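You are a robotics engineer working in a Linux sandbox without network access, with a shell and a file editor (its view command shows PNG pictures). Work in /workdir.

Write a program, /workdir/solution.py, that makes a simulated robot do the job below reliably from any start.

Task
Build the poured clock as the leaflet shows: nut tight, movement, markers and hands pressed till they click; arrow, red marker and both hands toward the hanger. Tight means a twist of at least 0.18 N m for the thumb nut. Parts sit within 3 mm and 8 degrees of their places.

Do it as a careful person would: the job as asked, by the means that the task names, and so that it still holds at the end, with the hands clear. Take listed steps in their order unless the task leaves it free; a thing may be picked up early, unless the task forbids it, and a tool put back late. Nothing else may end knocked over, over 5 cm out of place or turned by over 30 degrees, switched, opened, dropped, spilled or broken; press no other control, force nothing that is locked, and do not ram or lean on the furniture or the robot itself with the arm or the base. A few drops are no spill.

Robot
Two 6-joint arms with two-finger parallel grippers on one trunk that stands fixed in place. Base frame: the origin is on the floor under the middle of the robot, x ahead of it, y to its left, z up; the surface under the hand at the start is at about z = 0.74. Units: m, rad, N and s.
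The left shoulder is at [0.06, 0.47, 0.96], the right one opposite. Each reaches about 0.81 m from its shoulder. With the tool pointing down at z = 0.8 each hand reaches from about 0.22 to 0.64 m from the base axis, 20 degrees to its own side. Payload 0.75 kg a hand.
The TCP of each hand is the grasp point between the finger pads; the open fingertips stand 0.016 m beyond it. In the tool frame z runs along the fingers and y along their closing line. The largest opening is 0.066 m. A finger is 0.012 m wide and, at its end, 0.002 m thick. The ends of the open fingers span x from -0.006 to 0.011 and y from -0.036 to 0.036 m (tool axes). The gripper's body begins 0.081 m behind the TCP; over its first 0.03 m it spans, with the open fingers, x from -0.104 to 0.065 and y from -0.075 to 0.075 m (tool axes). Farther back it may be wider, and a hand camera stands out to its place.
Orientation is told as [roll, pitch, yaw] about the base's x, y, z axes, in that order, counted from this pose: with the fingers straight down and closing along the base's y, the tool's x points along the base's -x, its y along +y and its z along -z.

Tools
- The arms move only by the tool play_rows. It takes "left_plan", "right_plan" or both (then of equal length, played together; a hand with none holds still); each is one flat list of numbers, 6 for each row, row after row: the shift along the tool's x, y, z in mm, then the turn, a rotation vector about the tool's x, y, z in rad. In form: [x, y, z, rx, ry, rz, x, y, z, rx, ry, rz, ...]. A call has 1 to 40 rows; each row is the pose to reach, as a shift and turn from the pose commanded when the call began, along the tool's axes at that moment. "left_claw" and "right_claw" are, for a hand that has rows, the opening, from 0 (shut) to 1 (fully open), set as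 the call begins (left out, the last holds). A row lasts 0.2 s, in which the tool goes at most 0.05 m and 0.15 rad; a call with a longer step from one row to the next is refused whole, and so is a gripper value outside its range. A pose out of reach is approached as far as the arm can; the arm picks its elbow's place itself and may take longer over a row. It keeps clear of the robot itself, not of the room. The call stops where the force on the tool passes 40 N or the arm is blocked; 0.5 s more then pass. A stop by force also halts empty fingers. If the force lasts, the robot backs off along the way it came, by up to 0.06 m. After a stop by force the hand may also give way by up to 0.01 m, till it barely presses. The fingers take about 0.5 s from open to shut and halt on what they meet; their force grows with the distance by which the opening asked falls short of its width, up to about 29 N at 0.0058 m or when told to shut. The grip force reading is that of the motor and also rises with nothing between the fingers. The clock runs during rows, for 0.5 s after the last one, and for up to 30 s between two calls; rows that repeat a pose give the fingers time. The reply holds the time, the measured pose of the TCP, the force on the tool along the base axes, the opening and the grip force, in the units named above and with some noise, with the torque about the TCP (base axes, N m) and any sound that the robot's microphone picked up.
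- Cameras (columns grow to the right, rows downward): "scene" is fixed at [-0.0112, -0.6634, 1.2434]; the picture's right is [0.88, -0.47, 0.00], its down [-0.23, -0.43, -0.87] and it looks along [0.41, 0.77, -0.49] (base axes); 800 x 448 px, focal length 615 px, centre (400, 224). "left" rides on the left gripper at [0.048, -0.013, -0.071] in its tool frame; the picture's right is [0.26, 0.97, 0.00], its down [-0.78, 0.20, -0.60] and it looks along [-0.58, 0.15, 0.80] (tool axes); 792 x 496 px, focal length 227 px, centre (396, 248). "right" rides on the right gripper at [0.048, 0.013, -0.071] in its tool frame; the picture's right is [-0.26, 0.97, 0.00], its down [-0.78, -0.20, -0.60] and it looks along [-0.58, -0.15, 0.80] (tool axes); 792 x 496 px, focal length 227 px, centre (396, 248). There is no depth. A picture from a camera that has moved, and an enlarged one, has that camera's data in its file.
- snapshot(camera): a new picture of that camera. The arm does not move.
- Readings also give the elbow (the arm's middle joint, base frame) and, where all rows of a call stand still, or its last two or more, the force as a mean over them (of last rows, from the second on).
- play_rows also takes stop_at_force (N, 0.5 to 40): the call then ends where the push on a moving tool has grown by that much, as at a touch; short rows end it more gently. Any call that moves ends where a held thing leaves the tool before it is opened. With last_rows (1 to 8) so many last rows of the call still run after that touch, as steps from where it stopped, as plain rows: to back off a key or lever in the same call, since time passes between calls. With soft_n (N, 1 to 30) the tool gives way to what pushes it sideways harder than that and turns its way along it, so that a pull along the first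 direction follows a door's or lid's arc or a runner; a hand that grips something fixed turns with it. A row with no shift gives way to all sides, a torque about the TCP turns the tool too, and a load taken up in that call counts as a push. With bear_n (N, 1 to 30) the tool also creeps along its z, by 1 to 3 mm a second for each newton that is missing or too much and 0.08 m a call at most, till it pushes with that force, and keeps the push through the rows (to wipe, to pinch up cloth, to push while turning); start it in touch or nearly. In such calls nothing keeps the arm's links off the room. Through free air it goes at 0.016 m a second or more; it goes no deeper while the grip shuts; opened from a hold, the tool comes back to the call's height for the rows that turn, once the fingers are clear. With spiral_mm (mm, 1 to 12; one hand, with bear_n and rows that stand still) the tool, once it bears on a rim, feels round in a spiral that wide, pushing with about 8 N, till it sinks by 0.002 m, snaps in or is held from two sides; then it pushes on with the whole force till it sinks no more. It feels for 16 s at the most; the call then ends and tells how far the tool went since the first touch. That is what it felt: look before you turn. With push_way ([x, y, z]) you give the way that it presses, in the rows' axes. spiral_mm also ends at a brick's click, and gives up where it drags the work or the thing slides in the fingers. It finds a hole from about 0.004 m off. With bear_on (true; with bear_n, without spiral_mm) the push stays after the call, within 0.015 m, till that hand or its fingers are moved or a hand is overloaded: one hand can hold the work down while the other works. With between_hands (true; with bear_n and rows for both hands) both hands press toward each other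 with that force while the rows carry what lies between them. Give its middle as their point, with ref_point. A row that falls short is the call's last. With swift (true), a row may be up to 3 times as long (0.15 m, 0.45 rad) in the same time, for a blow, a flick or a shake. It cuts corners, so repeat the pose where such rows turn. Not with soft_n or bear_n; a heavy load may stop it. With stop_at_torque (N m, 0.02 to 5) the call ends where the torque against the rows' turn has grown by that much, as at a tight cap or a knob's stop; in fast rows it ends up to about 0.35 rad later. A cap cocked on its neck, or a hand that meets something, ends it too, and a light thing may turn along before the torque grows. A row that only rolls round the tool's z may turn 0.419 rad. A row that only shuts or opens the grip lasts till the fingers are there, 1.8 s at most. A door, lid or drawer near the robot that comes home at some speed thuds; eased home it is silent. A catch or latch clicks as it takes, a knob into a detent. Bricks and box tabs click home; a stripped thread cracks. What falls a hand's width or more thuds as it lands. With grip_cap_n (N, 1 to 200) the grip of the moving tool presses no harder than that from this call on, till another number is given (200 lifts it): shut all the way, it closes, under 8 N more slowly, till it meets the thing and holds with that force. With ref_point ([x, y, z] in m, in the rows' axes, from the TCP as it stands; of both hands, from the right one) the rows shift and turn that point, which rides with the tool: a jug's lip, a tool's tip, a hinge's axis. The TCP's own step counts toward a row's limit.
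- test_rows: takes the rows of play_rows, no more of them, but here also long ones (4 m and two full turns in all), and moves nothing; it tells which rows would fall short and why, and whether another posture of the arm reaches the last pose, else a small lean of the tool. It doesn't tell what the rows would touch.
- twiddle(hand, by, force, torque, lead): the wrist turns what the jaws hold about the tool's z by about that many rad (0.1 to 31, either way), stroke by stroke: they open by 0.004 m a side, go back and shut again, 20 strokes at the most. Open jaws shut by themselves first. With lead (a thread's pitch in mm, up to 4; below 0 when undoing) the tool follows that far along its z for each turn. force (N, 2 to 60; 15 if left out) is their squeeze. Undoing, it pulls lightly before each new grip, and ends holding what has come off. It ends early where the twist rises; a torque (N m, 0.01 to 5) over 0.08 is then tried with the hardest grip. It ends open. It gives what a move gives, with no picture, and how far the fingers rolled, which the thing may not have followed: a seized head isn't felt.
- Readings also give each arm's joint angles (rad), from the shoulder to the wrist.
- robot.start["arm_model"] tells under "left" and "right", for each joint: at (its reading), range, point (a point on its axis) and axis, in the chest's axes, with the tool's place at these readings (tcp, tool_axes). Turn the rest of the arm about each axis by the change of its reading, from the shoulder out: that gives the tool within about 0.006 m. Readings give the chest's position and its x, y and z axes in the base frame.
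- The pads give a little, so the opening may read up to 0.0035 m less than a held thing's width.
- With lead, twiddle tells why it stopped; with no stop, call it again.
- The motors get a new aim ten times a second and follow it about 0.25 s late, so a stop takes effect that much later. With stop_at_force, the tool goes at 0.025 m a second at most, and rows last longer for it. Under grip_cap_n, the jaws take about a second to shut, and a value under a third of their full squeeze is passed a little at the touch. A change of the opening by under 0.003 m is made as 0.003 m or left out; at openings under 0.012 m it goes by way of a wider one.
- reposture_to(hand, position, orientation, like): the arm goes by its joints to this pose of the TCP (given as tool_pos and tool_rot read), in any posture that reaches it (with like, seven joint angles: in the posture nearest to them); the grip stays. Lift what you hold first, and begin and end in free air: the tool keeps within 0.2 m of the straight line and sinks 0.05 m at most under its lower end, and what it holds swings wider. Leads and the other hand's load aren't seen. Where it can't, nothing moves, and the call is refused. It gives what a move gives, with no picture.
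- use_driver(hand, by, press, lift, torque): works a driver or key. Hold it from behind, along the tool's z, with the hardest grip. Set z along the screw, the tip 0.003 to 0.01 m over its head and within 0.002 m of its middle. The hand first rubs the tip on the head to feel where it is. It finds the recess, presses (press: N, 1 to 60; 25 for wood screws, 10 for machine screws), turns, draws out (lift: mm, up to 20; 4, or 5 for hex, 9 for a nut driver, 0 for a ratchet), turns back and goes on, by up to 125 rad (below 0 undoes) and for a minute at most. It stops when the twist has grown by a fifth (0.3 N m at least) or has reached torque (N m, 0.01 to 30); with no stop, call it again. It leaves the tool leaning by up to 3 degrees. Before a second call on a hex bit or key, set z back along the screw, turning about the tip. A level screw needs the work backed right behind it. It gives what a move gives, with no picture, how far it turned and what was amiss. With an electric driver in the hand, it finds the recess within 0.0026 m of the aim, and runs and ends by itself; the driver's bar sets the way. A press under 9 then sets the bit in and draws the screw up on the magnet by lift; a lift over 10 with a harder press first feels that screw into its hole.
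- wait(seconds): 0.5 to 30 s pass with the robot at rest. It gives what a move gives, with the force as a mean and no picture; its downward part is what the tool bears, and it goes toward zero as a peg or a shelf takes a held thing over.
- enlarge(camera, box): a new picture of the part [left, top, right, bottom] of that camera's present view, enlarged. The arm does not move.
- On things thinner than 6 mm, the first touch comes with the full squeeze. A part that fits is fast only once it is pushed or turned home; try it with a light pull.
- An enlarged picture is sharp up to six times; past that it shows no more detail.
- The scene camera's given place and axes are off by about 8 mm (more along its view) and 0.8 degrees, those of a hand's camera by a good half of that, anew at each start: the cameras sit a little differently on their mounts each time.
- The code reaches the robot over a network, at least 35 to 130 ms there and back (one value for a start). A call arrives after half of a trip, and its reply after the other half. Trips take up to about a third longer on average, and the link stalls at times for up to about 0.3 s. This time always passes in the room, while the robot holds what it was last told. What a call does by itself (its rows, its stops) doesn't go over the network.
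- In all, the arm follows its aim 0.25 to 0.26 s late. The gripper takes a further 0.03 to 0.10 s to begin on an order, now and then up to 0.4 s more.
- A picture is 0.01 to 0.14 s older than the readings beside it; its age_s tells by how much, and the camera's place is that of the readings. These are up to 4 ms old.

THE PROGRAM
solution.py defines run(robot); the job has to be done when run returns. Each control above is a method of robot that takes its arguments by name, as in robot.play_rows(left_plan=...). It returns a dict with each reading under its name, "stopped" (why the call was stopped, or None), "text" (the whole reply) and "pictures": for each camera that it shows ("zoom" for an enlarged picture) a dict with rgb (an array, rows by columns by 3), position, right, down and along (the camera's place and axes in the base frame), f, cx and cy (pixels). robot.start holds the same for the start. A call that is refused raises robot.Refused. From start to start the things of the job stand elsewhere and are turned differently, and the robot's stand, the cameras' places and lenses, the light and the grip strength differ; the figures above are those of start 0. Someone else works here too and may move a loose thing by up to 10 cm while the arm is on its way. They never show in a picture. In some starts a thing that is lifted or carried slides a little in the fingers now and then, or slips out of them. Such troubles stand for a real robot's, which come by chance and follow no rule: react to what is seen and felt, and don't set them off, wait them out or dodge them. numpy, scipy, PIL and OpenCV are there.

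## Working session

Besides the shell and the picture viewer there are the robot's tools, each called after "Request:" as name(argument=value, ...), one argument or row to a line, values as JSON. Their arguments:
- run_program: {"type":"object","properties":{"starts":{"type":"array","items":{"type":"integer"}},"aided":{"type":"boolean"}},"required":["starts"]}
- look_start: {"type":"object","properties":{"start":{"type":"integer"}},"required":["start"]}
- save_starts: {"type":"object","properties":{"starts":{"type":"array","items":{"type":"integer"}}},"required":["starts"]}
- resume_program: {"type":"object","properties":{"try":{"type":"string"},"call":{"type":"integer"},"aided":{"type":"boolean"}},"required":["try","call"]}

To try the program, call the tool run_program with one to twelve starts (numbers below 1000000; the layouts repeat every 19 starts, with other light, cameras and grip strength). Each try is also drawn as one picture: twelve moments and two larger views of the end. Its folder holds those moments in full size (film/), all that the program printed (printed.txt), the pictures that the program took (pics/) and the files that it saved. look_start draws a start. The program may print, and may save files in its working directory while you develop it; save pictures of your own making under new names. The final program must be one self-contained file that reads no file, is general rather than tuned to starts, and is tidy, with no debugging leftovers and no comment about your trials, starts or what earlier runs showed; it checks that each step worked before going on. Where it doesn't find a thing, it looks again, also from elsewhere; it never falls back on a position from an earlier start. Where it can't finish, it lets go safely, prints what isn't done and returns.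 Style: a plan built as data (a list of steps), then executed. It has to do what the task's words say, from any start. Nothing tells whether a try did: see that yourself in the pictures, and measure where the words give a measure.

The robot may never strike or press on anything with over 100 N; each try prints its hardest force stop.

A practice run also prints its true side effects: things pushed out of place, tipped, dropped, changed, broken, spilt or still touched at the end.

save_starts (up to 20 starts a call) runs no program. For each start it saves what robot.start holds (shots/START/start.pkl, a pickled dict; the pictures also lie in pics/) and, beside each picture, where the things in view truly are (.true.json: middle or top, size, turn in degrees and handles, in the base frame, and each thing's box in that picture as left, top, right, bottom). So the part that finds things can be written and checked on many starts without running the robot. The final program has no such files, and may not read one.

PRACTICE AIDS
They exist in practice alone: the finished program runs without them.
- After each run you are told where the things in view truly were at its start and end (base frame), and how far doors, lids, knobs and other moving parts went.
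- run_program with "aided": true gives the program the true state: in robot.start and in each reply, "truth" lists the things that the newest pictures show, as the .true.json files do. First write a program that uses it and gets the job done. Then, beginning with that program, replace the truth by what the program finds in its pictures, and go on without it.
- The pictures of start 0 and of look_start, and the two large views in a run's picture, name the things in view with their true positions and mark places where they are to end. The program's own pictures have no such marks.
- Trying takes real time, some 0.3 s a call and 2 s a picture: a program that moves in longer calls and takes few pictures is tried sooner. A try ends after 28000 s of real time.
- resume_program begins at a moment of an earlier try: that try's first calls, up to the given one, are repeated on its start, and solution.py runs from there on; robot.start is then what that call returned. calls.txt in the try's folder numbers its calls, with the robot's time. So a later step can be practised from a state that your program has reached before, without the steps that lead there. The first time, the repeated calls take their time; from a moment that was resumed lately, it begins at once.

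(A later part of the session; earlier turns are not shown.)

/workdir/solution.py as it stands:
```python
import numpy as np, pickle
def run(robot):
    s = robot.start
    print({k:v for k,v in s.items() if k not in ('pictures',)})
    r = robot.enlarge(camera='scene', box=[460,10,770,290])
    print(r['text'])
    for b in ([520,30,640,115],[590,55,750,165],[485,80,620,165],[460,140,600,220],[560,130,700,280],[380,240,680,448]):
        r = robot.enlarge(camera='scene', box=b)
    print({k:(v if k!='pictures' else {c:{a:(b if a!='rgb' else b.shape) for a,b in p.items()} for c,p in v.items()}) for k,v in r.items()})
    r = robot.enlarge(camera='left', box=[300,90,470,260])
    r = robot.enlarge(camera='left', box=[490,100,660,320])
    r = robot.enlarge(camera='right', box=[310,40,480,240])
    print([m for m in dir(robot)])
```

View /workdir/runs/002_start0/pics/001_zoom.png

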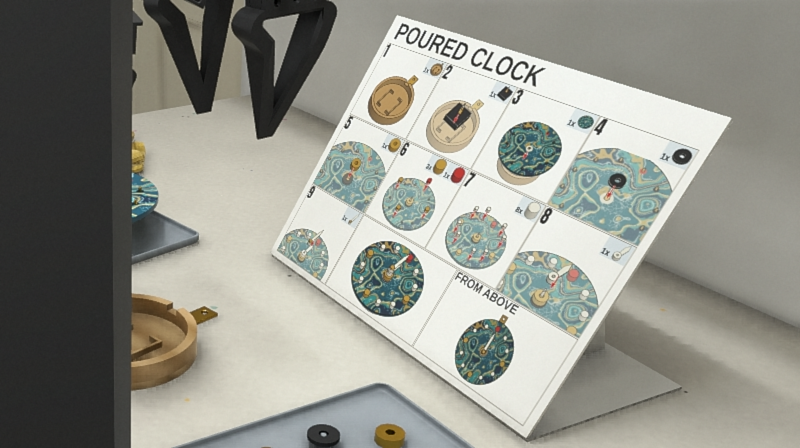

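View /workdir/runs/002_start0/pics/002_zoom.png

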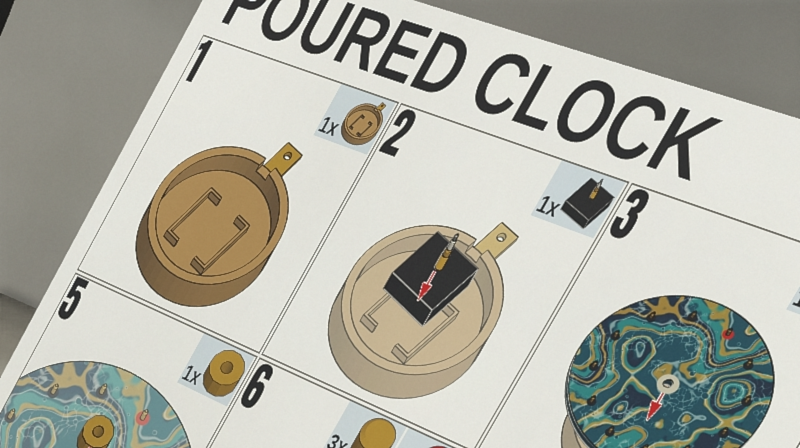

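View /workdir/runs/002_start0/pics/003_zoom.png

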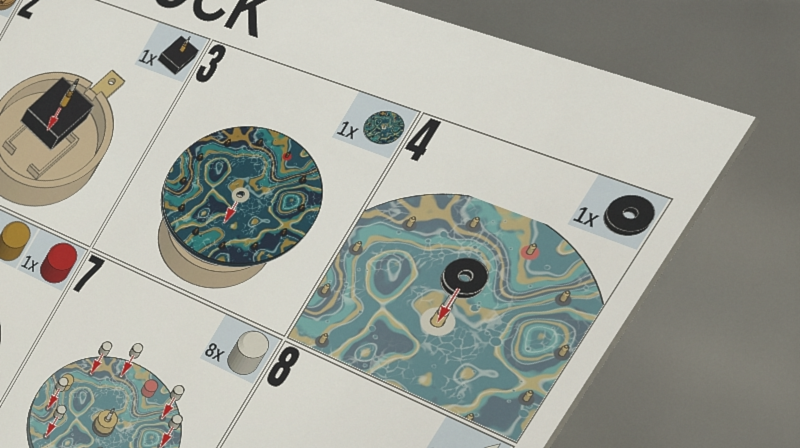

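View /workdir/runs/002_start0/pics/004_zoom.png

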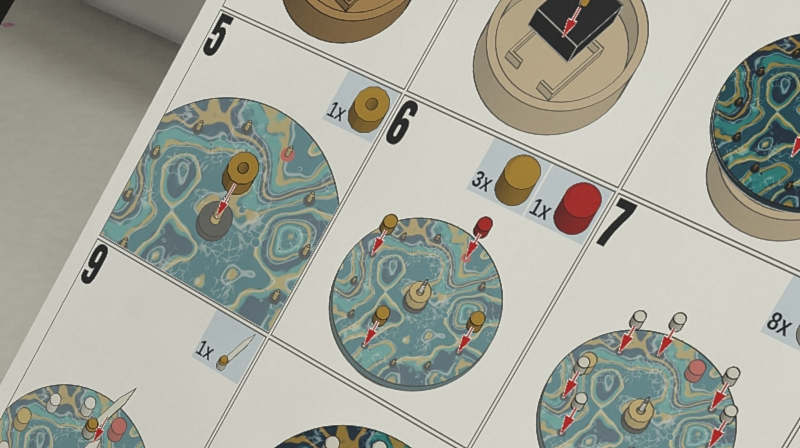

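View /workdir/runs/002_start0/pics/005_zoom.png

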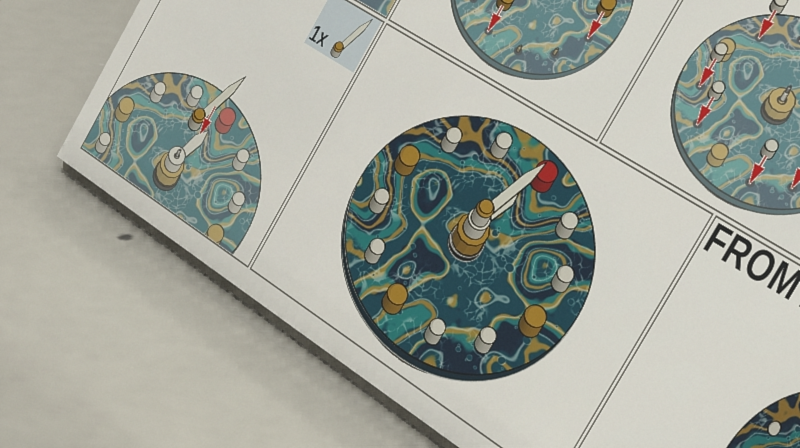

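View /workdir/runs/002_start0/pics/006_zoom.png

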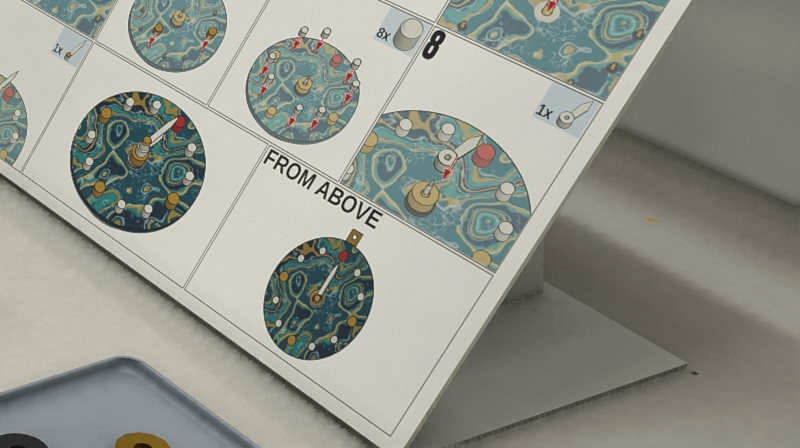

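View /workdir/runs/002_start0/pics/007_zoom.png

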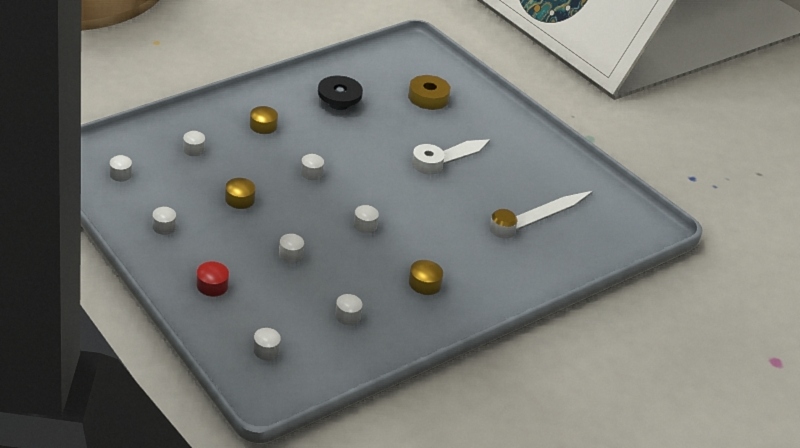

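View /workdir/runs/002_start0/pics/008_zoom.png

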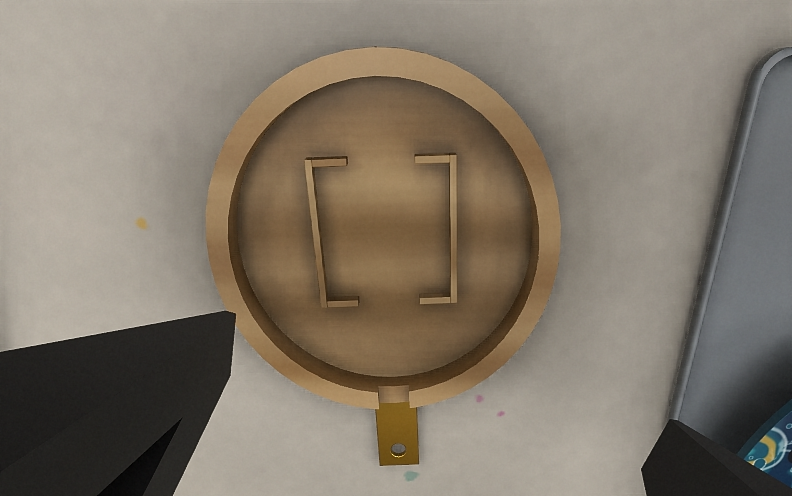

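View /workdir/runs/002_start0/pics/009_zoom.png

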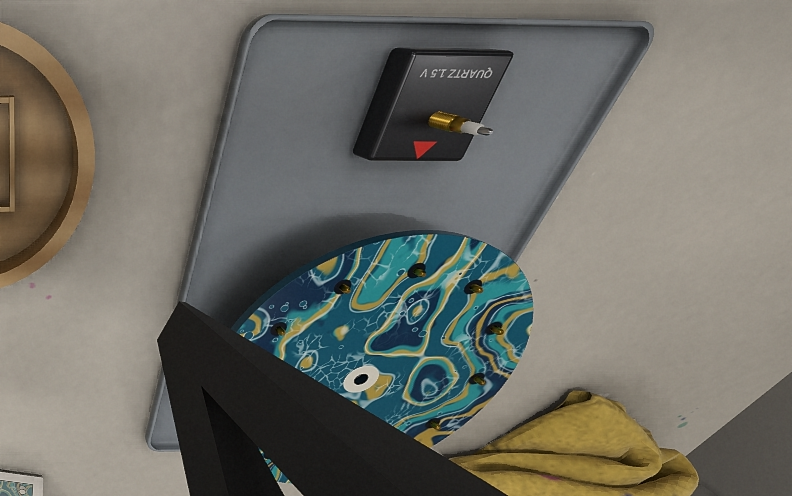

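View /workdir/runs/002_start0/film.png

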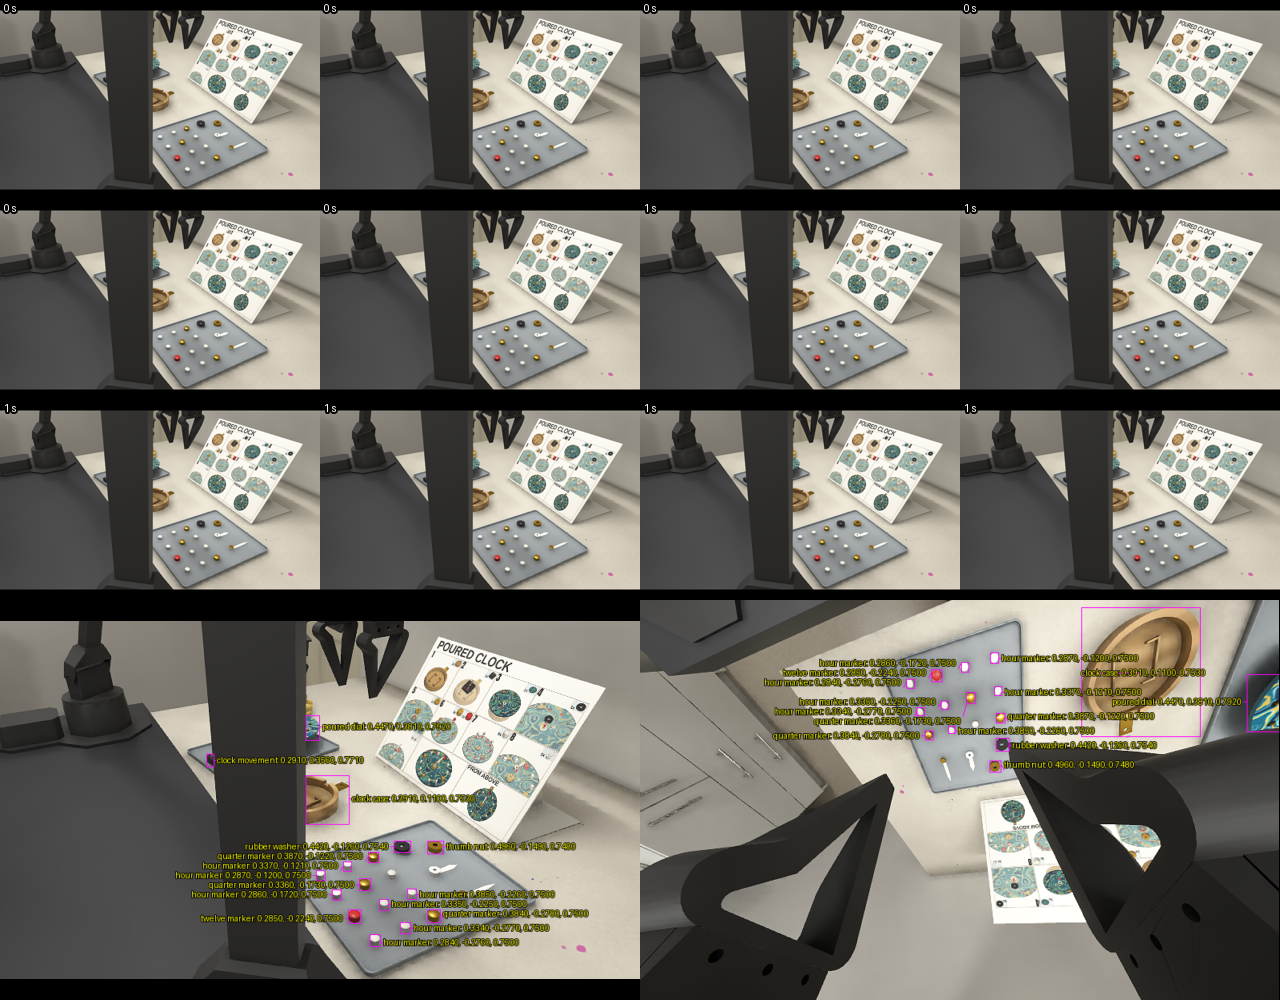

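```bash
cd /workdir; cat > survey.py <<'EOF'
import json,pickle,numpy as np,glob
from PIL import Image
for s in range(19):
    th={}
    allt=[]
    for c in ('scene','left','right'):
        j=json.load(open(f'shots/{s}/pics/000_{c}.true.json'))
        for t in j['things']:
            key=(t['name'],tuple(t['centre']))
            th[key]=t
    st=pickle.load(open(f'shots/{s}/start.pkl','rb'))
    print('---',s,len(th),st['left_tool_pos'],st['right_tool_pos'],st['chest position'],st['pictures']['scene']['position'], st['pictures']['left']['f'], st['pictures']['right']['f'])
    for k,t in th.items():
        if 'marker' not in t['name'] or 'twelve' in t['name']: print('   ',t['name'],t['centre'],t['size'],t['yaw'],t['foot_top_z'])
for cam in ('scene','left','right'):
  for part,rg in enumerate((range(0,12),range(12,19))):
    W=Image.new('RGB',(3*600,4*376))
    for i,s in enumerate(rg):
        st=pickle.load(open(f'shots/{s}/start.pkl','rb'))
        im=Image.fromarray(st['pictures'][cam]['rgb']).resize((600,376))
        W.paste(im,((i%3)*600,(i//3)*376))
    W.save(f'pics/all_{cam}_{part}.png')
EOF
python3 survey.py
```

```text
--- 0 16 [0.3362, 0.1074, 0.977] [0.3056, -0.1788, 1.0775] [-0.0, 0.0002, 0.96] [-0.0112 -0.6634  1.2434] 226.8 226.8
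    clock case [0.391, 0.11, 0.753] [0.15, 0.197, 0.026] -78.0 [0.74, 0.766]
    poured dial [0.447, 0.381, 0.792] [0.2, 0.2, 0.017] -81.0 [0.784, 0.801]
    rubber washer [0.442, -0.126, 0.754] [0.028, 0.028, 0.004] 89.0 [0.752, 0.756]
    clock movement [0.291, 0.356, 0.771] [0.056, 0.056, 0.054] -81.0 [0.744, 0.797]
    thumb nut [0.496, -0.149, 0.748] [0.026, 0.026, 0.009] -31.0 [0.744, 0.753]
    twelve marker [0.285, -0.224, 0.75] [0.017, 0.017, 0.011] 89.0 [0.744, 0.755]
--- 1 16 [0.3496, 0.0415, 0.9738] [0.3928, -0.3202, 0.9901] [-0.0001, -0.0001, 0.96] [ 0.0476 -0.4467  1.6247] 226.8 226.8
    clock case [0.443, 0.038, 0.753] [0.15, 0.197, 0.026] 33.0 [0.74, 0.766]
    poured dial [0.488, 0.299, 0.792] [0.2, 0.2, 0.017] -89.0 [0.784, 0.801]
    rubber washer [0.494, -0.189, 0.754] [0.028, 0.028, 0.004] 89.0 [0.752, 0.756]
    clock movement [0.33, 0.295, 0.771] [0.056, 0.056, 0.054] -89.0 [0.744, 0.797]
    thumb nut [0.727, -0.268, 0.744] [0.026, 0.026, 0.009] -110.0 [0.74, 0.749]
    twelve marker [0.337, -0.287, 0.75] [0.017, 0.017, 0.011] 89.0 [0.744, 0.755]
--- 2 16 [0.3919, 0.1429, 0.9757] [0.324, -0.1405, 1.0463] [0.0, 0.0001, 0.9599] [-0.2419 -0.4876  1.0643] 226.8 226.8
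    clock case [0.499, 0.133, 0.753] [0.15, 0.197, 0.026] -158.0 [0.74, 0.766]
    poured dial [0.479, 0.463, 0.792] [0.2, 0.2, 0.017] -93.0 [0.784, 0.801]
    rubber washer [0.502, -0.084, 0.754] [0.028, 0.028, 0.004] 90.0 [0.752, 0.756]
    clock movement [0.321, 0.473, 0.771] [0.056, 0.056, 0.054] -93.0 [0.744, 0.797]
    thumb nut [0.59, -0.119, 0.748] [0.026, 0.026, 0.009] 136.0 [0.744, 0.753]
    twelve marker [0.347, -0.186, 0.75] [0.017, 0.017, 0.011] 90.0 [0.744, 0.755]
--- 3 16 [0.3433, 0.082, 1.0328] [0.3945, -0.2504, 0.9919] [0.0001, -0.0001, 0.9599] [ 0.0589 -0.7052  1.1178] 226.8 226.8
    clock case [0.371, 0.112, 0.753] [0.15, 0.197, 0.026] 135.0 [0.74, 0.766]
    poured dial [0.472, 0.413, 0.792] [0.2, 0.2, 0.017] -94.0 [0.784, 0.801]
    rubber washer [0.44, -0.096, 0.754] [0.028, 0.028, 0.004] 92.0 [0.752, 0.756]
    clock movement [0.314, 0.423, 0.771] [0.056, 0.056, 0.054] -94.0 [0.744, 0.797]
    thumb nut [0.615, -0.159, 0.744] [0.026, 0.026, 0.009] -64.0 [0.74, 0.749]
    twelve marker [0.288, -0.202, 0.75] [0.017, 0.017, 0.011] 92.0 [0.744, 0.755]
--- 4 16 [0.3267, 0.1343, 1.0168] [0.2653, -0.1151, 1.0732] [-0.0, -0.0001, 0.9601] [ 0.0555 -0.677   1.0843] 226.8 226.8
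    clock case [0.438, 0.118, 0.753] [0.15, 0.197, 0.026] -166.0 [0.74, 0.766]
    poured dial [0.455, 0.415, 0.792] [0.2, 0.2, 0.017] -98.0 [0.784, 0.801]
    rubber washer [0.437, -0.069, 0.754] [0.028, 0.028, 0.004] 93.0 [0.752, 0.756]
    clock movement [0.298, 0.437, 0.771] [0.056, 0.056, 0.054] -98.0 [0.744, 0.797]
    thumb nut [0.577, -0.1, 0.744] [0.026, 0.026, 0.009] 131.0 [0.74, 0.749]
    twelve marker [0.287, -0.177, 0.75] [0.017, 0.017, 0.011] 93.0 [0.744, 0.755]
--- 5 16 [0.3353, 0.113, 1.0421] [0.3142, -0.1619, 1.0655] [-0.0, -0.0, 0.9602] [-0.2098 -0.2176  1.5285] 226.8 226.8
    clock case [0.384, 0.145, 0.753] [0.15, 0.197, 0.026] -54.0 [0.74, 0.766]
    poured dial [0.44, 0.417, 0.792] [0.2, 0.2, 0.017] -94.0 [0.784, 0.801]
    rubber washer [0.447, -0.09, 0.754] [0.028, 0.028, 0.004] 90.0 [0.752, 0.756]
    clock movement [0.283, 0.427, 0.771] [0.056, 0.056, 0.054] -94.0 [0.744, 0.797]
    thumb nut [0.636, -0.156, 0.744] [0.026, 0.026, 0.009] -94.0 [0.74, 0.749]
    twelve marker [0.292, -0.191, 0.75] [0.017, 0.017, 0.011] 90.0 [0.744, 0.755]
--- 6 16 [0.3514, 0.0323, 1.0058] [0.3262, -0.3582, 1.0708] [-0.0001, 0.0002, 0.9599] [ 0.0937 -0.8122  1.1306] 226.8 226.8
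    clock case [0.435, 0.031, 0.753] [0.15, 0.197, 0.026] 53.0 [0.74, 0.766]
    poured dial [0.481, 0.302, 0.792] [0.2, 0.2, 0.017] -86.0 [0.784, 0.801]
    rubber washer [0.488, -0.214, 0.754] [0.028, 0.028, 0.004] 92.0 [0.752, 0.756]
    clock movement [0.323, 0.292, 0.771] [0.056, 0.056, 0.054] -86.0 [0.744, 0.797]
    thumb nut [0.726, -0.256, 0.744] [0.026, 0.026, 0.009] -140.0 [0.74, 0.749]
    twelve marker [0.337, -0.321, 0.75] [0.017, 0.017, 0.011] 92.0 [0.744, 0.755]
--- 7 16 [0.3454, 0.0697, 1.004] [0.3797, -0.1707, 0.9811] [-0.0001, 0.0001, 0.96] [-0.1353 -0.427   1.4235] 226.8 226.8
    clock case [0.4, 0.126, 0.753] [0.15, 0.197, 0.026] -54.0 [0.74, 0.766]
    poured dial [0.457, 0.434, 0.792] [0.2, 0.2, 0.017] -76.0 [0.784, 0.801]
    rubber washer [0.447, -0.09, 0.754] [0.028, 0.028, 0.004] 90.0 [0.752, 0.756]
    clock movement [0.303, 0.397, 0.771] [0.056, 0.056, 0.054] -76.0 [0.744, 0.797]
    thumb nut [0.572, -0.064, 0.744] [0.026, 0.026, 0.009] -118.0 [0.74, 0.749]
    twelve marker [0.292, -0.191, 0.75] [0.017, 0.017, 0.011] 90.0 [0.744, 0.755]
--- 8 16 [0.3191, 0.1538, 1.036] [0.3392, -0.0959, 1.0315] [-0.0001, 0.0, 0.9599] [ 0.3134 -0.668   1.071 ] 226.8 226.8
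    clock case [0.464, 0.209, 0.753] [0.15, 0.197, 0.026] -33.0 [0.74, 0.766]
    poured dial [0.442, 0.489, 0.792] [0.2, 0.2, 0.017] -99.0 [0.784, 0.801]
    rubber washer [0.444, 0.005, 0.754] [0.028, 0.028, 0.004] 87.0 [0.752, 0.756]
    clock movement [0.285, 0.514, 0.771] [0.056, 0.056, 0.054] -99.0 [0.744, 0.797]
    thumb nut [0.625, -0.067, 0.744] [0.026, 0.026, 0.009] -152.0 [0.74, 0.749]
    twelve marker [0.284, -0.088, 0.75] [0.017, 0.017, 0.011] 87.0 [0.744, 0.755]
--- 9 16 [0.3284, 0.1308, 1.0436] [0.3561, -0.2186, 1.0624] [0.0, 0.0001, 0.9601] [0.1392 0.2078 1.817 ] 226.8 226.8
    clock case [0.413, 0.138, 0.753] [0.15, 0.197, 0.026] -113.0 [0.74, 0.766]
    poured dial [0.464, 0.422, 0.792] [0.2, 0.2, 0.017] -83.0 [0.784, 0.801]
    rubber washer [0.447, -0.09, 0.754] [0.028, 0.028, 0.004] 90.0 [0.752, 0.756]
    clock movement [0.307, 0.403, 0.771] [0.056, 0.056, 0.054] -83.0 [0.744, 0.797]
    thumb nut [0.671, -0.161, 0.744] [0.026, 0.026, 0.009] 158.0 [0.74, 0.749]
    twelve marker [0.292, -0.191, 0.75] [0.017, 0.017, 0.011] 90.0 [0.744, 0.755]
--- 10 16 [0.2857, 0.0447, 1.0723] [0.3385, -0.2453, 1.0357] [0.0002, 0.0001, 0.9599] [ 0.2765 -0.8324  1.1622] 226.8 226.8
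    clock case [0.494, 0.026, 0.753] [0.15, 0.197, 0.026] 16.0 [0.74, 0.766]
    poured dial [0.513, 0.312, 0.792] [0.2, 0.2, 0.017] -85.0 [0.784, 0.801]
    rubber washer [0.497, -0.19, 0.754] [0.028, 0.028, 0.004] 90.0 [0.752, 0.756]
    clock movement [0.356, 0.299, 0.771] [0.056, 0.056, 0.054] -85.0 [0.744, 0.797]
    thumb nut [0.72, -0.243, 0.744] [0.026, 0.026, 0.009] -125.0 [0.74, 0.749]
    twelve marker [0.342, -0.291, 0.75] [0.017, 0.017, 0.011] 90.0 [0.744, 0.755]
--- 11 16 [0.3427, 0.0847, 1.0055] [0.4149, -0.3303, 1.0592] [-0.0, -0.0, 0.9601] [ 0.1508 -0.7534  1.1294] 226.8 226.8
    clock case [0.466, 0.062, 0.753] [0.15, 0.197, 0.026] 82.0 [0.74, 0.766]
    poured dial [0.46, 0.442, 0.792] [0.2, 0.2, 0.017] -81.0 [0.784, 0.801]
    rubber washer [0.452, -0.127, 0.754] [0.028, 0.028, 0.004] 85.0 [0.752, 0.756]
    clock movement [0.304, 0.417, 0.771] [0.056, 0.056, 0.054] -81.0 [0.744, 0.797]
    thumb nut [0.6, -0.14, 0.744] [0.026, 0.026, 0.009] -91.0 [0.74, 0.749]
    twelve marker [0.288, -0.213, 0.75] [0.017, 0.017, 0.011] 85.0 [0.744, 0.755]
--- 12 16 [0.2752, 0.0908, 1.0746] [0.3684, -0.1962, 1.0271] [0.0, 0.0001, 0.9599] [-0.178  -0.5267  1.2351] 226.8 226.8
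    clock case [0.343, 0.195, 0.753] [0.15, 0.197, 0.026] 71.0 [0.74, 0.766]
    poured dial [0.447, 0.474, 0.792] [0.2, 0.2, 0.017] -100.0 [0.784, 0.801]
    rubber washer [0.439, -0.027, 0.754] [0.028, 0.028, 0.004] 96.0 [0.752, 0.756]
    clock movement [0.291, 0.5, 0.771] [0.056, 0.056, 0.054] -100.0 [0.744, 0.797]
    thumb nut [0.531, -0.196, 0.748] [0.026, 0.026, 0.009] -109.0 [0.744, 0.753]
    twelve marker [0.296, -0.145, 0.75] [0.017, 0.017, 0.011] 96.0 [0.744, 0.755]
--- 13 16 [0.2888, -0.0058, 1.0326] [0.366, -0.3872, 1.0258] [-0.0, 0.0001, 0.9599] [ 0.0278 -0.7897  1.1165] 226.8 226.8
    clock case [0.377, -0.021, 0.753] [0.15, 0.197, 0.026] -107.0 [0.74, 0.766]
    poured dial [0.467, 0.319, 0.792] [0.2, 0.2, 0.017] -84.0 [0.784, 0.801]
    rubber washer [0.436, -0.195, 0.754] [0.028, 0.028, 0.004] 92.0 [0.752, 0.756]
    clock movement [0.309, 0.304, 0.771] [0.056, 0.056, 0.054] -84.0 [0.744, 0.797]
    thumb nut [0.567, -0.21, 0.744] [0.026, 0.026, 0.009] 38.0 [0.74, 0.749]
    twelve marker [0.286, -0.303, 0.75] [0.017, 0.017, 0.011] 92.0 [0.744, 0.755]
--- 14 16 [0.2742, 0.0951, 1.0605] [0.3156, -0.159, 1.0742] [0.0001, -0.0002, 0.9599] [-0.1887 -0.4558  1.2221] 226.8 226.8
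    clock case [0.437, 0.128, 0.753] [0.15, 0.197, 0.026] -14.0 [0.74, 0.766]
    poured dial [0.507, 0.392, 0.792] [0.2, 0.2, 0.017] -101.0 [0.784, 0.801]
    rubber washer [0.499, -0.067, 0.754] [0.028, 0.028, 0.004] 88.0 [0.752, 0.756]
    clock movement [0.352, 0.421, 0.771] [0.056, 0.056, 0.054] -101.0 [0.744, 0.797]
    thumb nut [0.583, -0.077, 0.748] [0.026, 0.026, 0.009] -41.0 [0.744, 0.753]
    twelve marker [0.341, -0.162, 0.75] [0.017, 0.017, 0.011] 88.0 [0.744, 0.755]
--- 15 16 [0.3421, 0.0882, 1.0349] [0.3115, -0.1664, 1.075] [0.0001, -0.0001, 0.9601] [-0.3116 -0.4072  1.1669] 226.8 226.8
    clock case [0.398, 0.116, 0.753] [0.15, 0.197, 0.026] 25.0 [0.74, 0.766]
    poured dial [0.459, 0.39, 0.792] [0.2, 0.2, 0.017] -86.0 [0.784, 0.801]
    rubber washer [0.449, -0.083, 0.754] [0.028, 0.028, 0.004] 91.0 [0.752, 0.756]
    clock movement [0.301, 0.379, 0.771] [0.056, 0.056, 0.054] -86.0 [0.744, 0.797]
    thumb nut [0.505, -0.111, 0.748] [0.026, 0.026, 0.009] -165.0 [0.744, 0.753]
    twelve marker [0.297, -0.187, 0.75] [0.017, 0.017, 0.011] 91.0 [0.744, 0.755]
--- 16 16 [0.3436, 0.0804, 0.9965] [0.4499, -0.3642, 0.9947] [0.0, -0.0, 0.9599] [ 0.0387 -0.715   1.2303] 226.8 226.8
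    clock case [0.393, 0.017, 0.753] [0.15, 0.197, 0.026] -83.0 [0.74, 0.766]
    poured dial [0.466, 0.374, 0.792] [0.2, 0.2, 0.017] -95.0 [0.784, 0.801]
    rubber washer [0.447, -0.14, 0.754] [0.028, 0.028, 0.004] 90.0 [0.752, 0.756]
    clock movement [0.309, 0.389, 0.771] [0.056, 0.056, 0.054] -95.0 [0.744, 0.797]
    thumb nut [0.575, -0.115, 0.744] [0.026, 0.026, 0.009] 90.0 [0.74, 0.749]
    twelve marker [0.292, -0.241, 0.75] [0.017, 0.017, 0.011] 90.0 [0.744, 0.755]
--- 17 16 [0.3386, 0.1012, 1.0028] [0.395, -0.2532, 1.0215] [0.0001, -0.0, 0.9601] [ 0.1001 -0.7231  1.1136] 226.8 226.8
    clock case [0.451, 0.099, 0.753] [0.15, 0.197, 0.026] -108.0 [0.74, 0.766]
    poured dial [0.473, 0.342, 0.792] [0.2, 0.2, 0.017] -89.0 [0.784, 0.801]
    rubber washer [0.492, -0.127, 0.754] [0.028, 0.028, 0.004] 88.0 [0.752, 0.756]
    clock movement [0.315, 0.339, 0.771] [0.056, 0.056, 0.054] -89.0 [0.744, 0.797]
    thumb nut [0.644, -0.147, 0.744] [0.026, 0.026, 0.009] -69.0 [0.74, 0.749]
    twelve marker [0.334, -0.224, 0.75] [0.017, 0.017, 0.011] 88.0 [0.744, 0.755]
--- 18 16 [0.2801, 0.0742, 1.0489] [0.3233, -0.141, 1.0008] [-0.0001, -0.0001, 0.9599] [ 0.0617 -0.6626  1.1689] 226.8 226.8
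    clock case [0.418, 0.173, 0.753] [0.15, 0.197, 0.026] 59.0 [0.74, 0.766]
    poured dial [0.513, 0.481, 0.792] [0.2, 0.2, 0.017] -80.0 [0.784, 0.801]
    rubber washer [0.489, -0.087, 0.754] [0.028, 0.028, 0.004] 90.0 [0.752, 0.756]
    clock movement [0.357, 0.455, 0.771] [0.056, 0.056, 0.054] -80.0 [0.744, 0.797]
    thumb nut [0.547, -0.071, 0.748] [0.026, 0.026, 0.009] 75.0 [0.744, 0.753]
    twelve marker [0.334, -0.188, 0.75] [0.017, 0.017, 0.011] 90.0 [0.744, 0.755]
```

View /workdir/pics/all_scene_0.png

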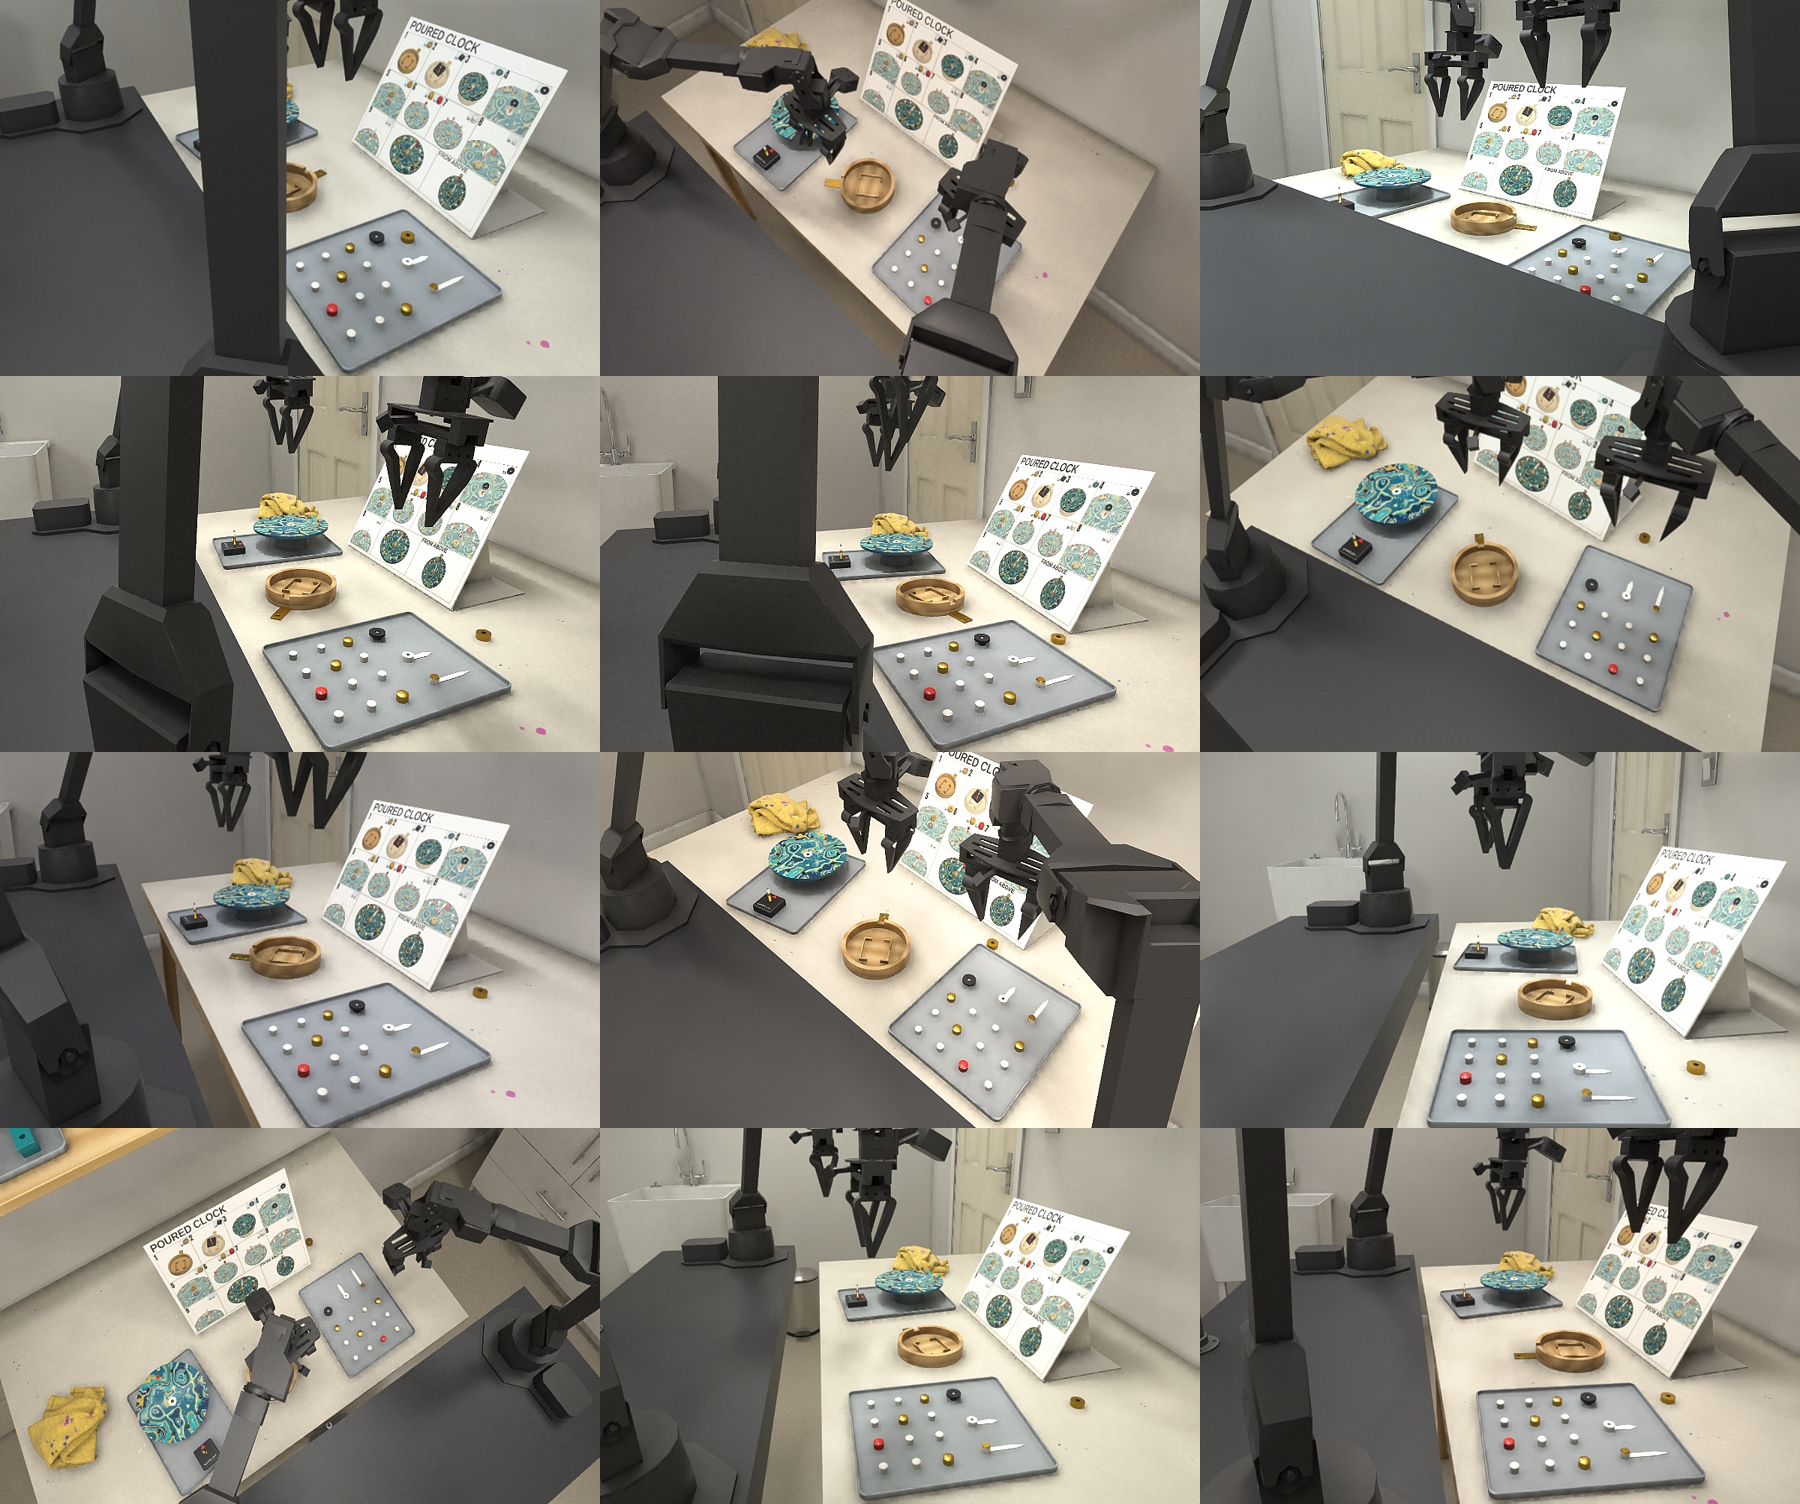

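View /workdir/pics/all_left_0.png

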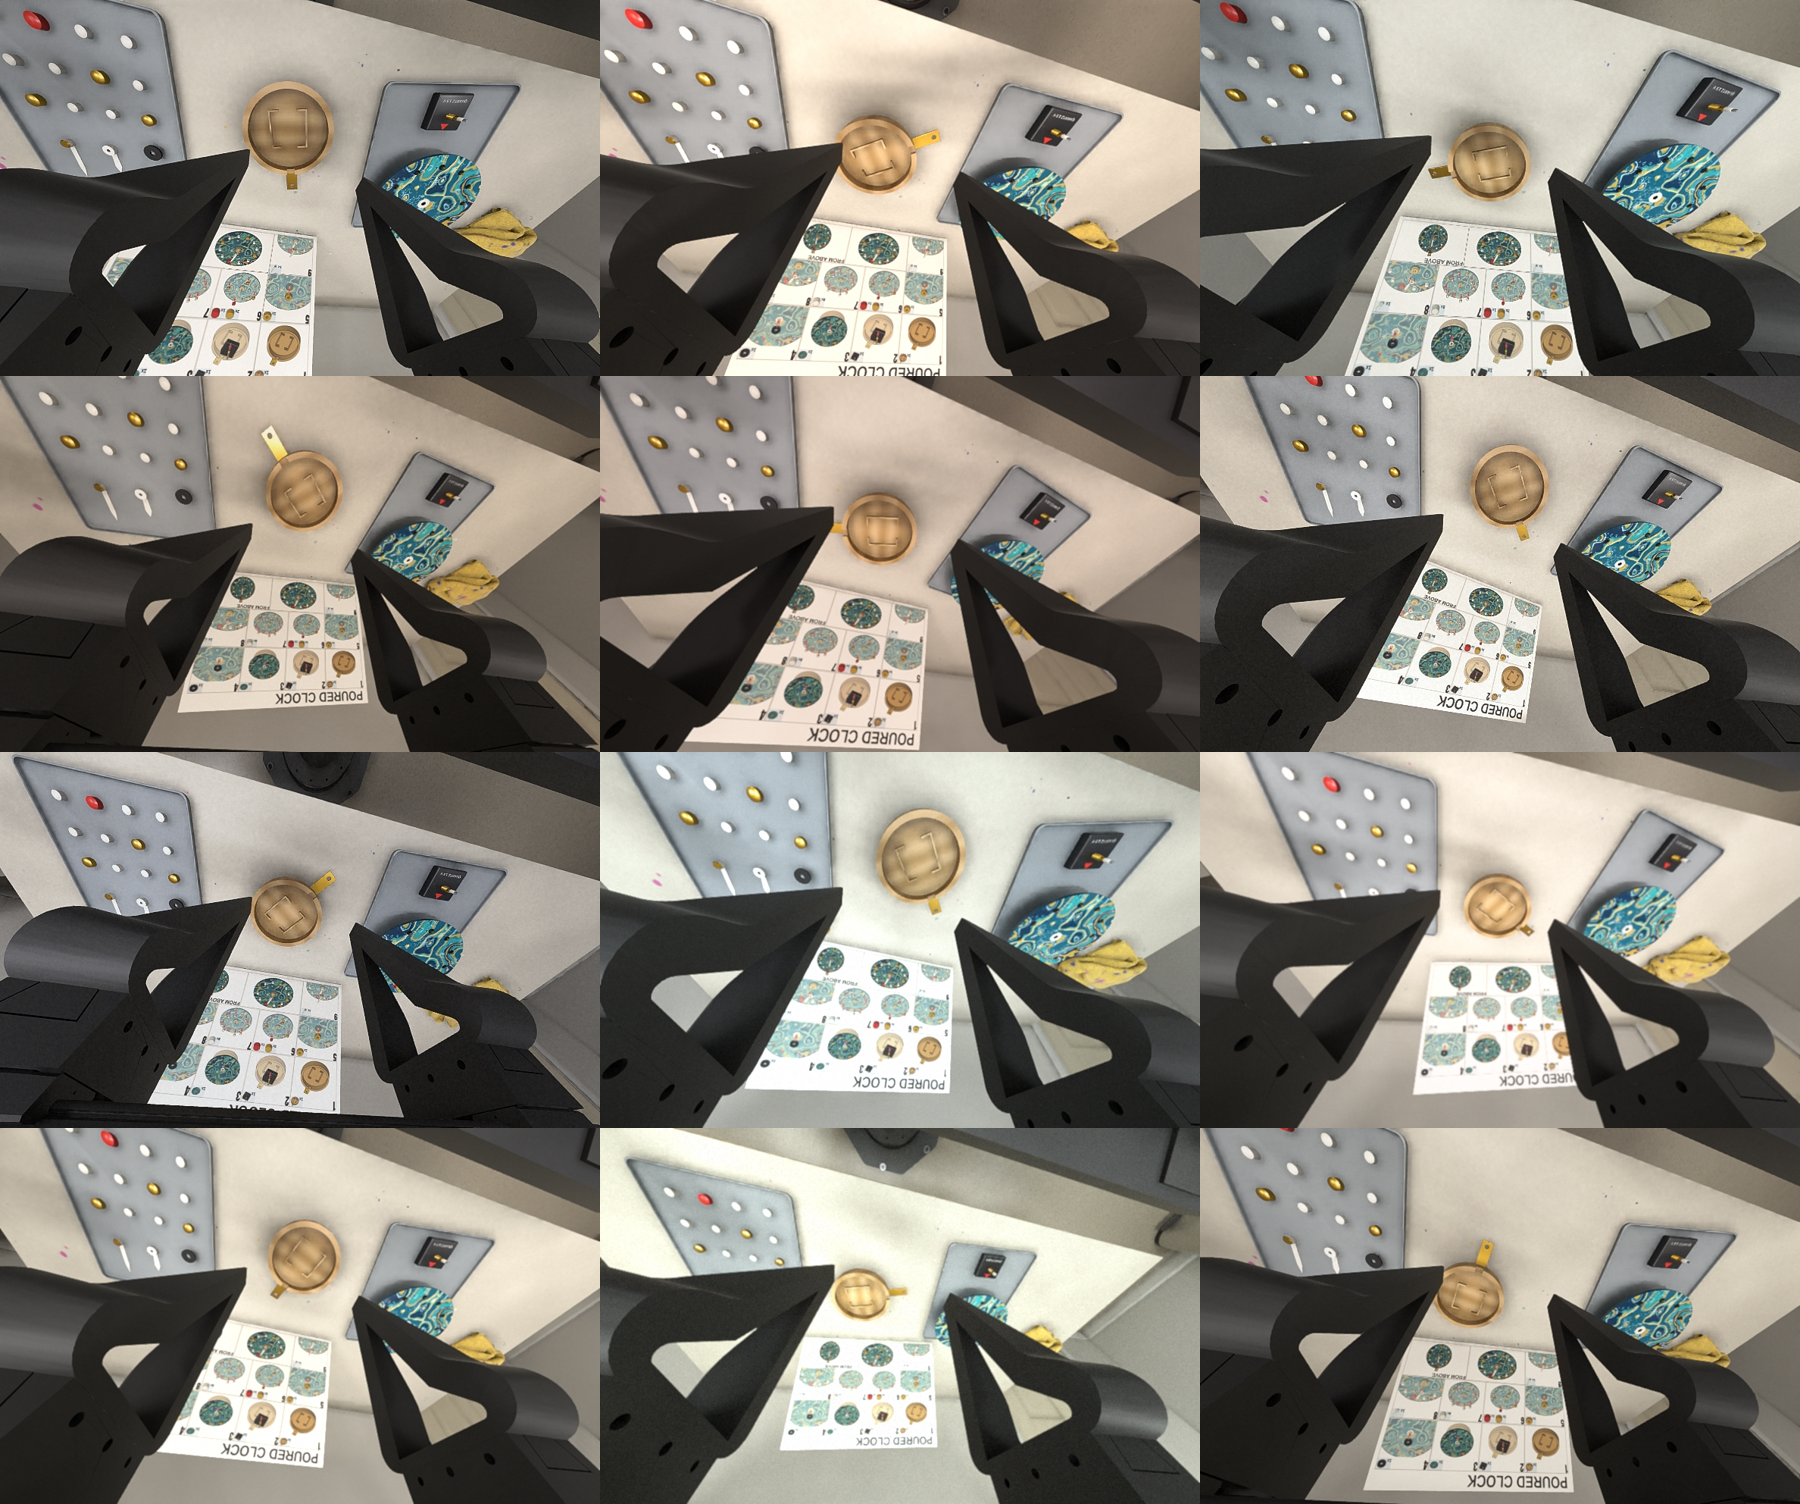

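```bash
cd /workdir; mkdir -p dev; cat > dev/base.py <<'EOF'
import numpy as np, pickle, time, os
from scipy.spatial.transform import Rotation as Rot
R0=np.diag([-1.,1.,-1.])
def rpy(r): return Rot.from_euler('xyz',r).as_matrix()@R0
def Rz(a): return Rot.from_rotvec([0,0,a]).as_matrix()
def rv(v): return Rot.from_rotvec(v).as_matrix()
def logR(R): return Rot.from_matrix(R).as_rotvec()
np.set_printoptions(precision=4,suppress=True,linewidth=160)
class Bot:
    def __init__(s,robot):
        s.r=robot; s.last=robot.start; s.log=[]; s.n=0
        s.cmd={h:s.pose(h) for h in ('left','right')}
    def pose(s,h): return np.array(s.last[h+'_tool_pos']),rpy(s.last[h+'_tool_rot'])
    def call(s,name,**k):
        t=time.time()
        r=getattr(s.r,name)(**k); s.n+=1
        if 'left_tool_pos' in r: s.last=r
        s.log.append((name,k,{a:b for a,b in r.items() if a!='pictures'},{h:(s.cmd[h][0].copy(),s.cmd[h][1].copy()) for h in s.cmd}))
        s.dt=time.time()-t
        return r
    def save(s): pickle.dump(s.log,open('log.pkl','wb'))
    def rows(s,h,poses):
        p,R=s.cmd[h]; out=[]
        for q,Q in poses: out+=list(R.T@(q-p)*1000)+list(logR(R.T@Q))
        return [float(x) for x in out]
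    def path(s,h,way,v=0.04,w=0.13):
        p,R=s.cmd[h]; out=[]
        for q,Q in way:
            q=np.array(q,float); d=logR(R.T@Q)
            n=max(1,int(np.ceil(max(np.linalg.norm(q-p)/v,np.linalg.norm(d)/w))))
            out+=[(p+(q-p)*i/n,R@rv(d*i/n)) for i in range(1,n+1)]
            p,R=q,Q
        return out
    def play(s,h,poses,claw=None,**k):
        while poses:
            part,poses=poses[:40],poses[40:]
            kk=dict(k); kk[h+'_plan']=s.rows(h,part)
            if claw is not None: kk[h+'_claw']=claw
            s.cmd[h]=part[-1]
            r=s.call('play_rows',**kk)
            if r['stopped']: print('STOP',r['stopped']); break
        return r
    def go(s,h,p,R,v=0.04,hold=0,**k):
        ps=s.path(h,[(p,R)],v); return s.play(h,ps+[ps[-1]]*hold,**k)
    def err(s,h):
        p,R=s.pose(h); return (p-s.cmd[h][0])*1000,np.degrees(logR(R@s.cmd[h][1].T))
    def truth(s,name,r=None):
        return [t for t in (r or s.last).get('truth',[]) if t['name']==name]
def proj(pic,P):
    d=np.asarray(P)-pic['position']; z=d@pic['along']
    return np.stack([pic['cx']+pic['f']*(d@pic['right'])/z,pic['cy']+pic['f']*(d@pic['down'])/z],-1)
EOF
cat > dev/e1.py <<'EOF'
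def run(robot):
    print(os.getcwd(), os.listdir('.'), os.path.exists('/workdir/dev'))
    b=Bot(robot)
    r=b.go('left',[0.42,0.38,0.93],rpy([0,0,0])); print(r['text'],b.dt,list(r['pictures']),b.err('left'))
    r=b.call('snapshot',camera='left'); print(r['text'],b.dt,list(r))
    r=b.call('enlarge',camera='left',box=[250,60,540,260]); print(b.dt)
    r=b.go('left',[0.47,0.38,0.87],rpy([0,0,0])); print(b.dt,b.err('left'))
    r=b.call('snapshot',camera='left')
    r=b.call('enlarge',camera='left',box=[250,60,540,260]); print(b.dt)
    r=b.go('left',[0.30,0.356,0.85],rpy([0,0,0])); print(b.dt,b.err('left'))
    r=b.call('snapshot',camera='left')
    r=b.call('enlarge',camera='left',box=[280,60,510,240]); print(b.dt)
    r=b.go('left',[0.40,0.11,0.83],rpy([0,0,0])); print(b.dt,b.err('left'))
    r=b.call('snapshot',camera='left')
    r=b.go('right',[0.47,-0.2,0.82],rpy([0,0,0])); print(b.dt,b.err('right'))
    r=b.call('snapshot',camera='right')
    r=b.call('enlarge',camera='right',box=[250,60,600,280]); print(b.dt)
    r=b.call('wait',seconds=1); print(r['text'],b.dt)
    b.save()
EOF
cat dev/base.py dev/e1.py > solution.py
```

```text
(no output)
```

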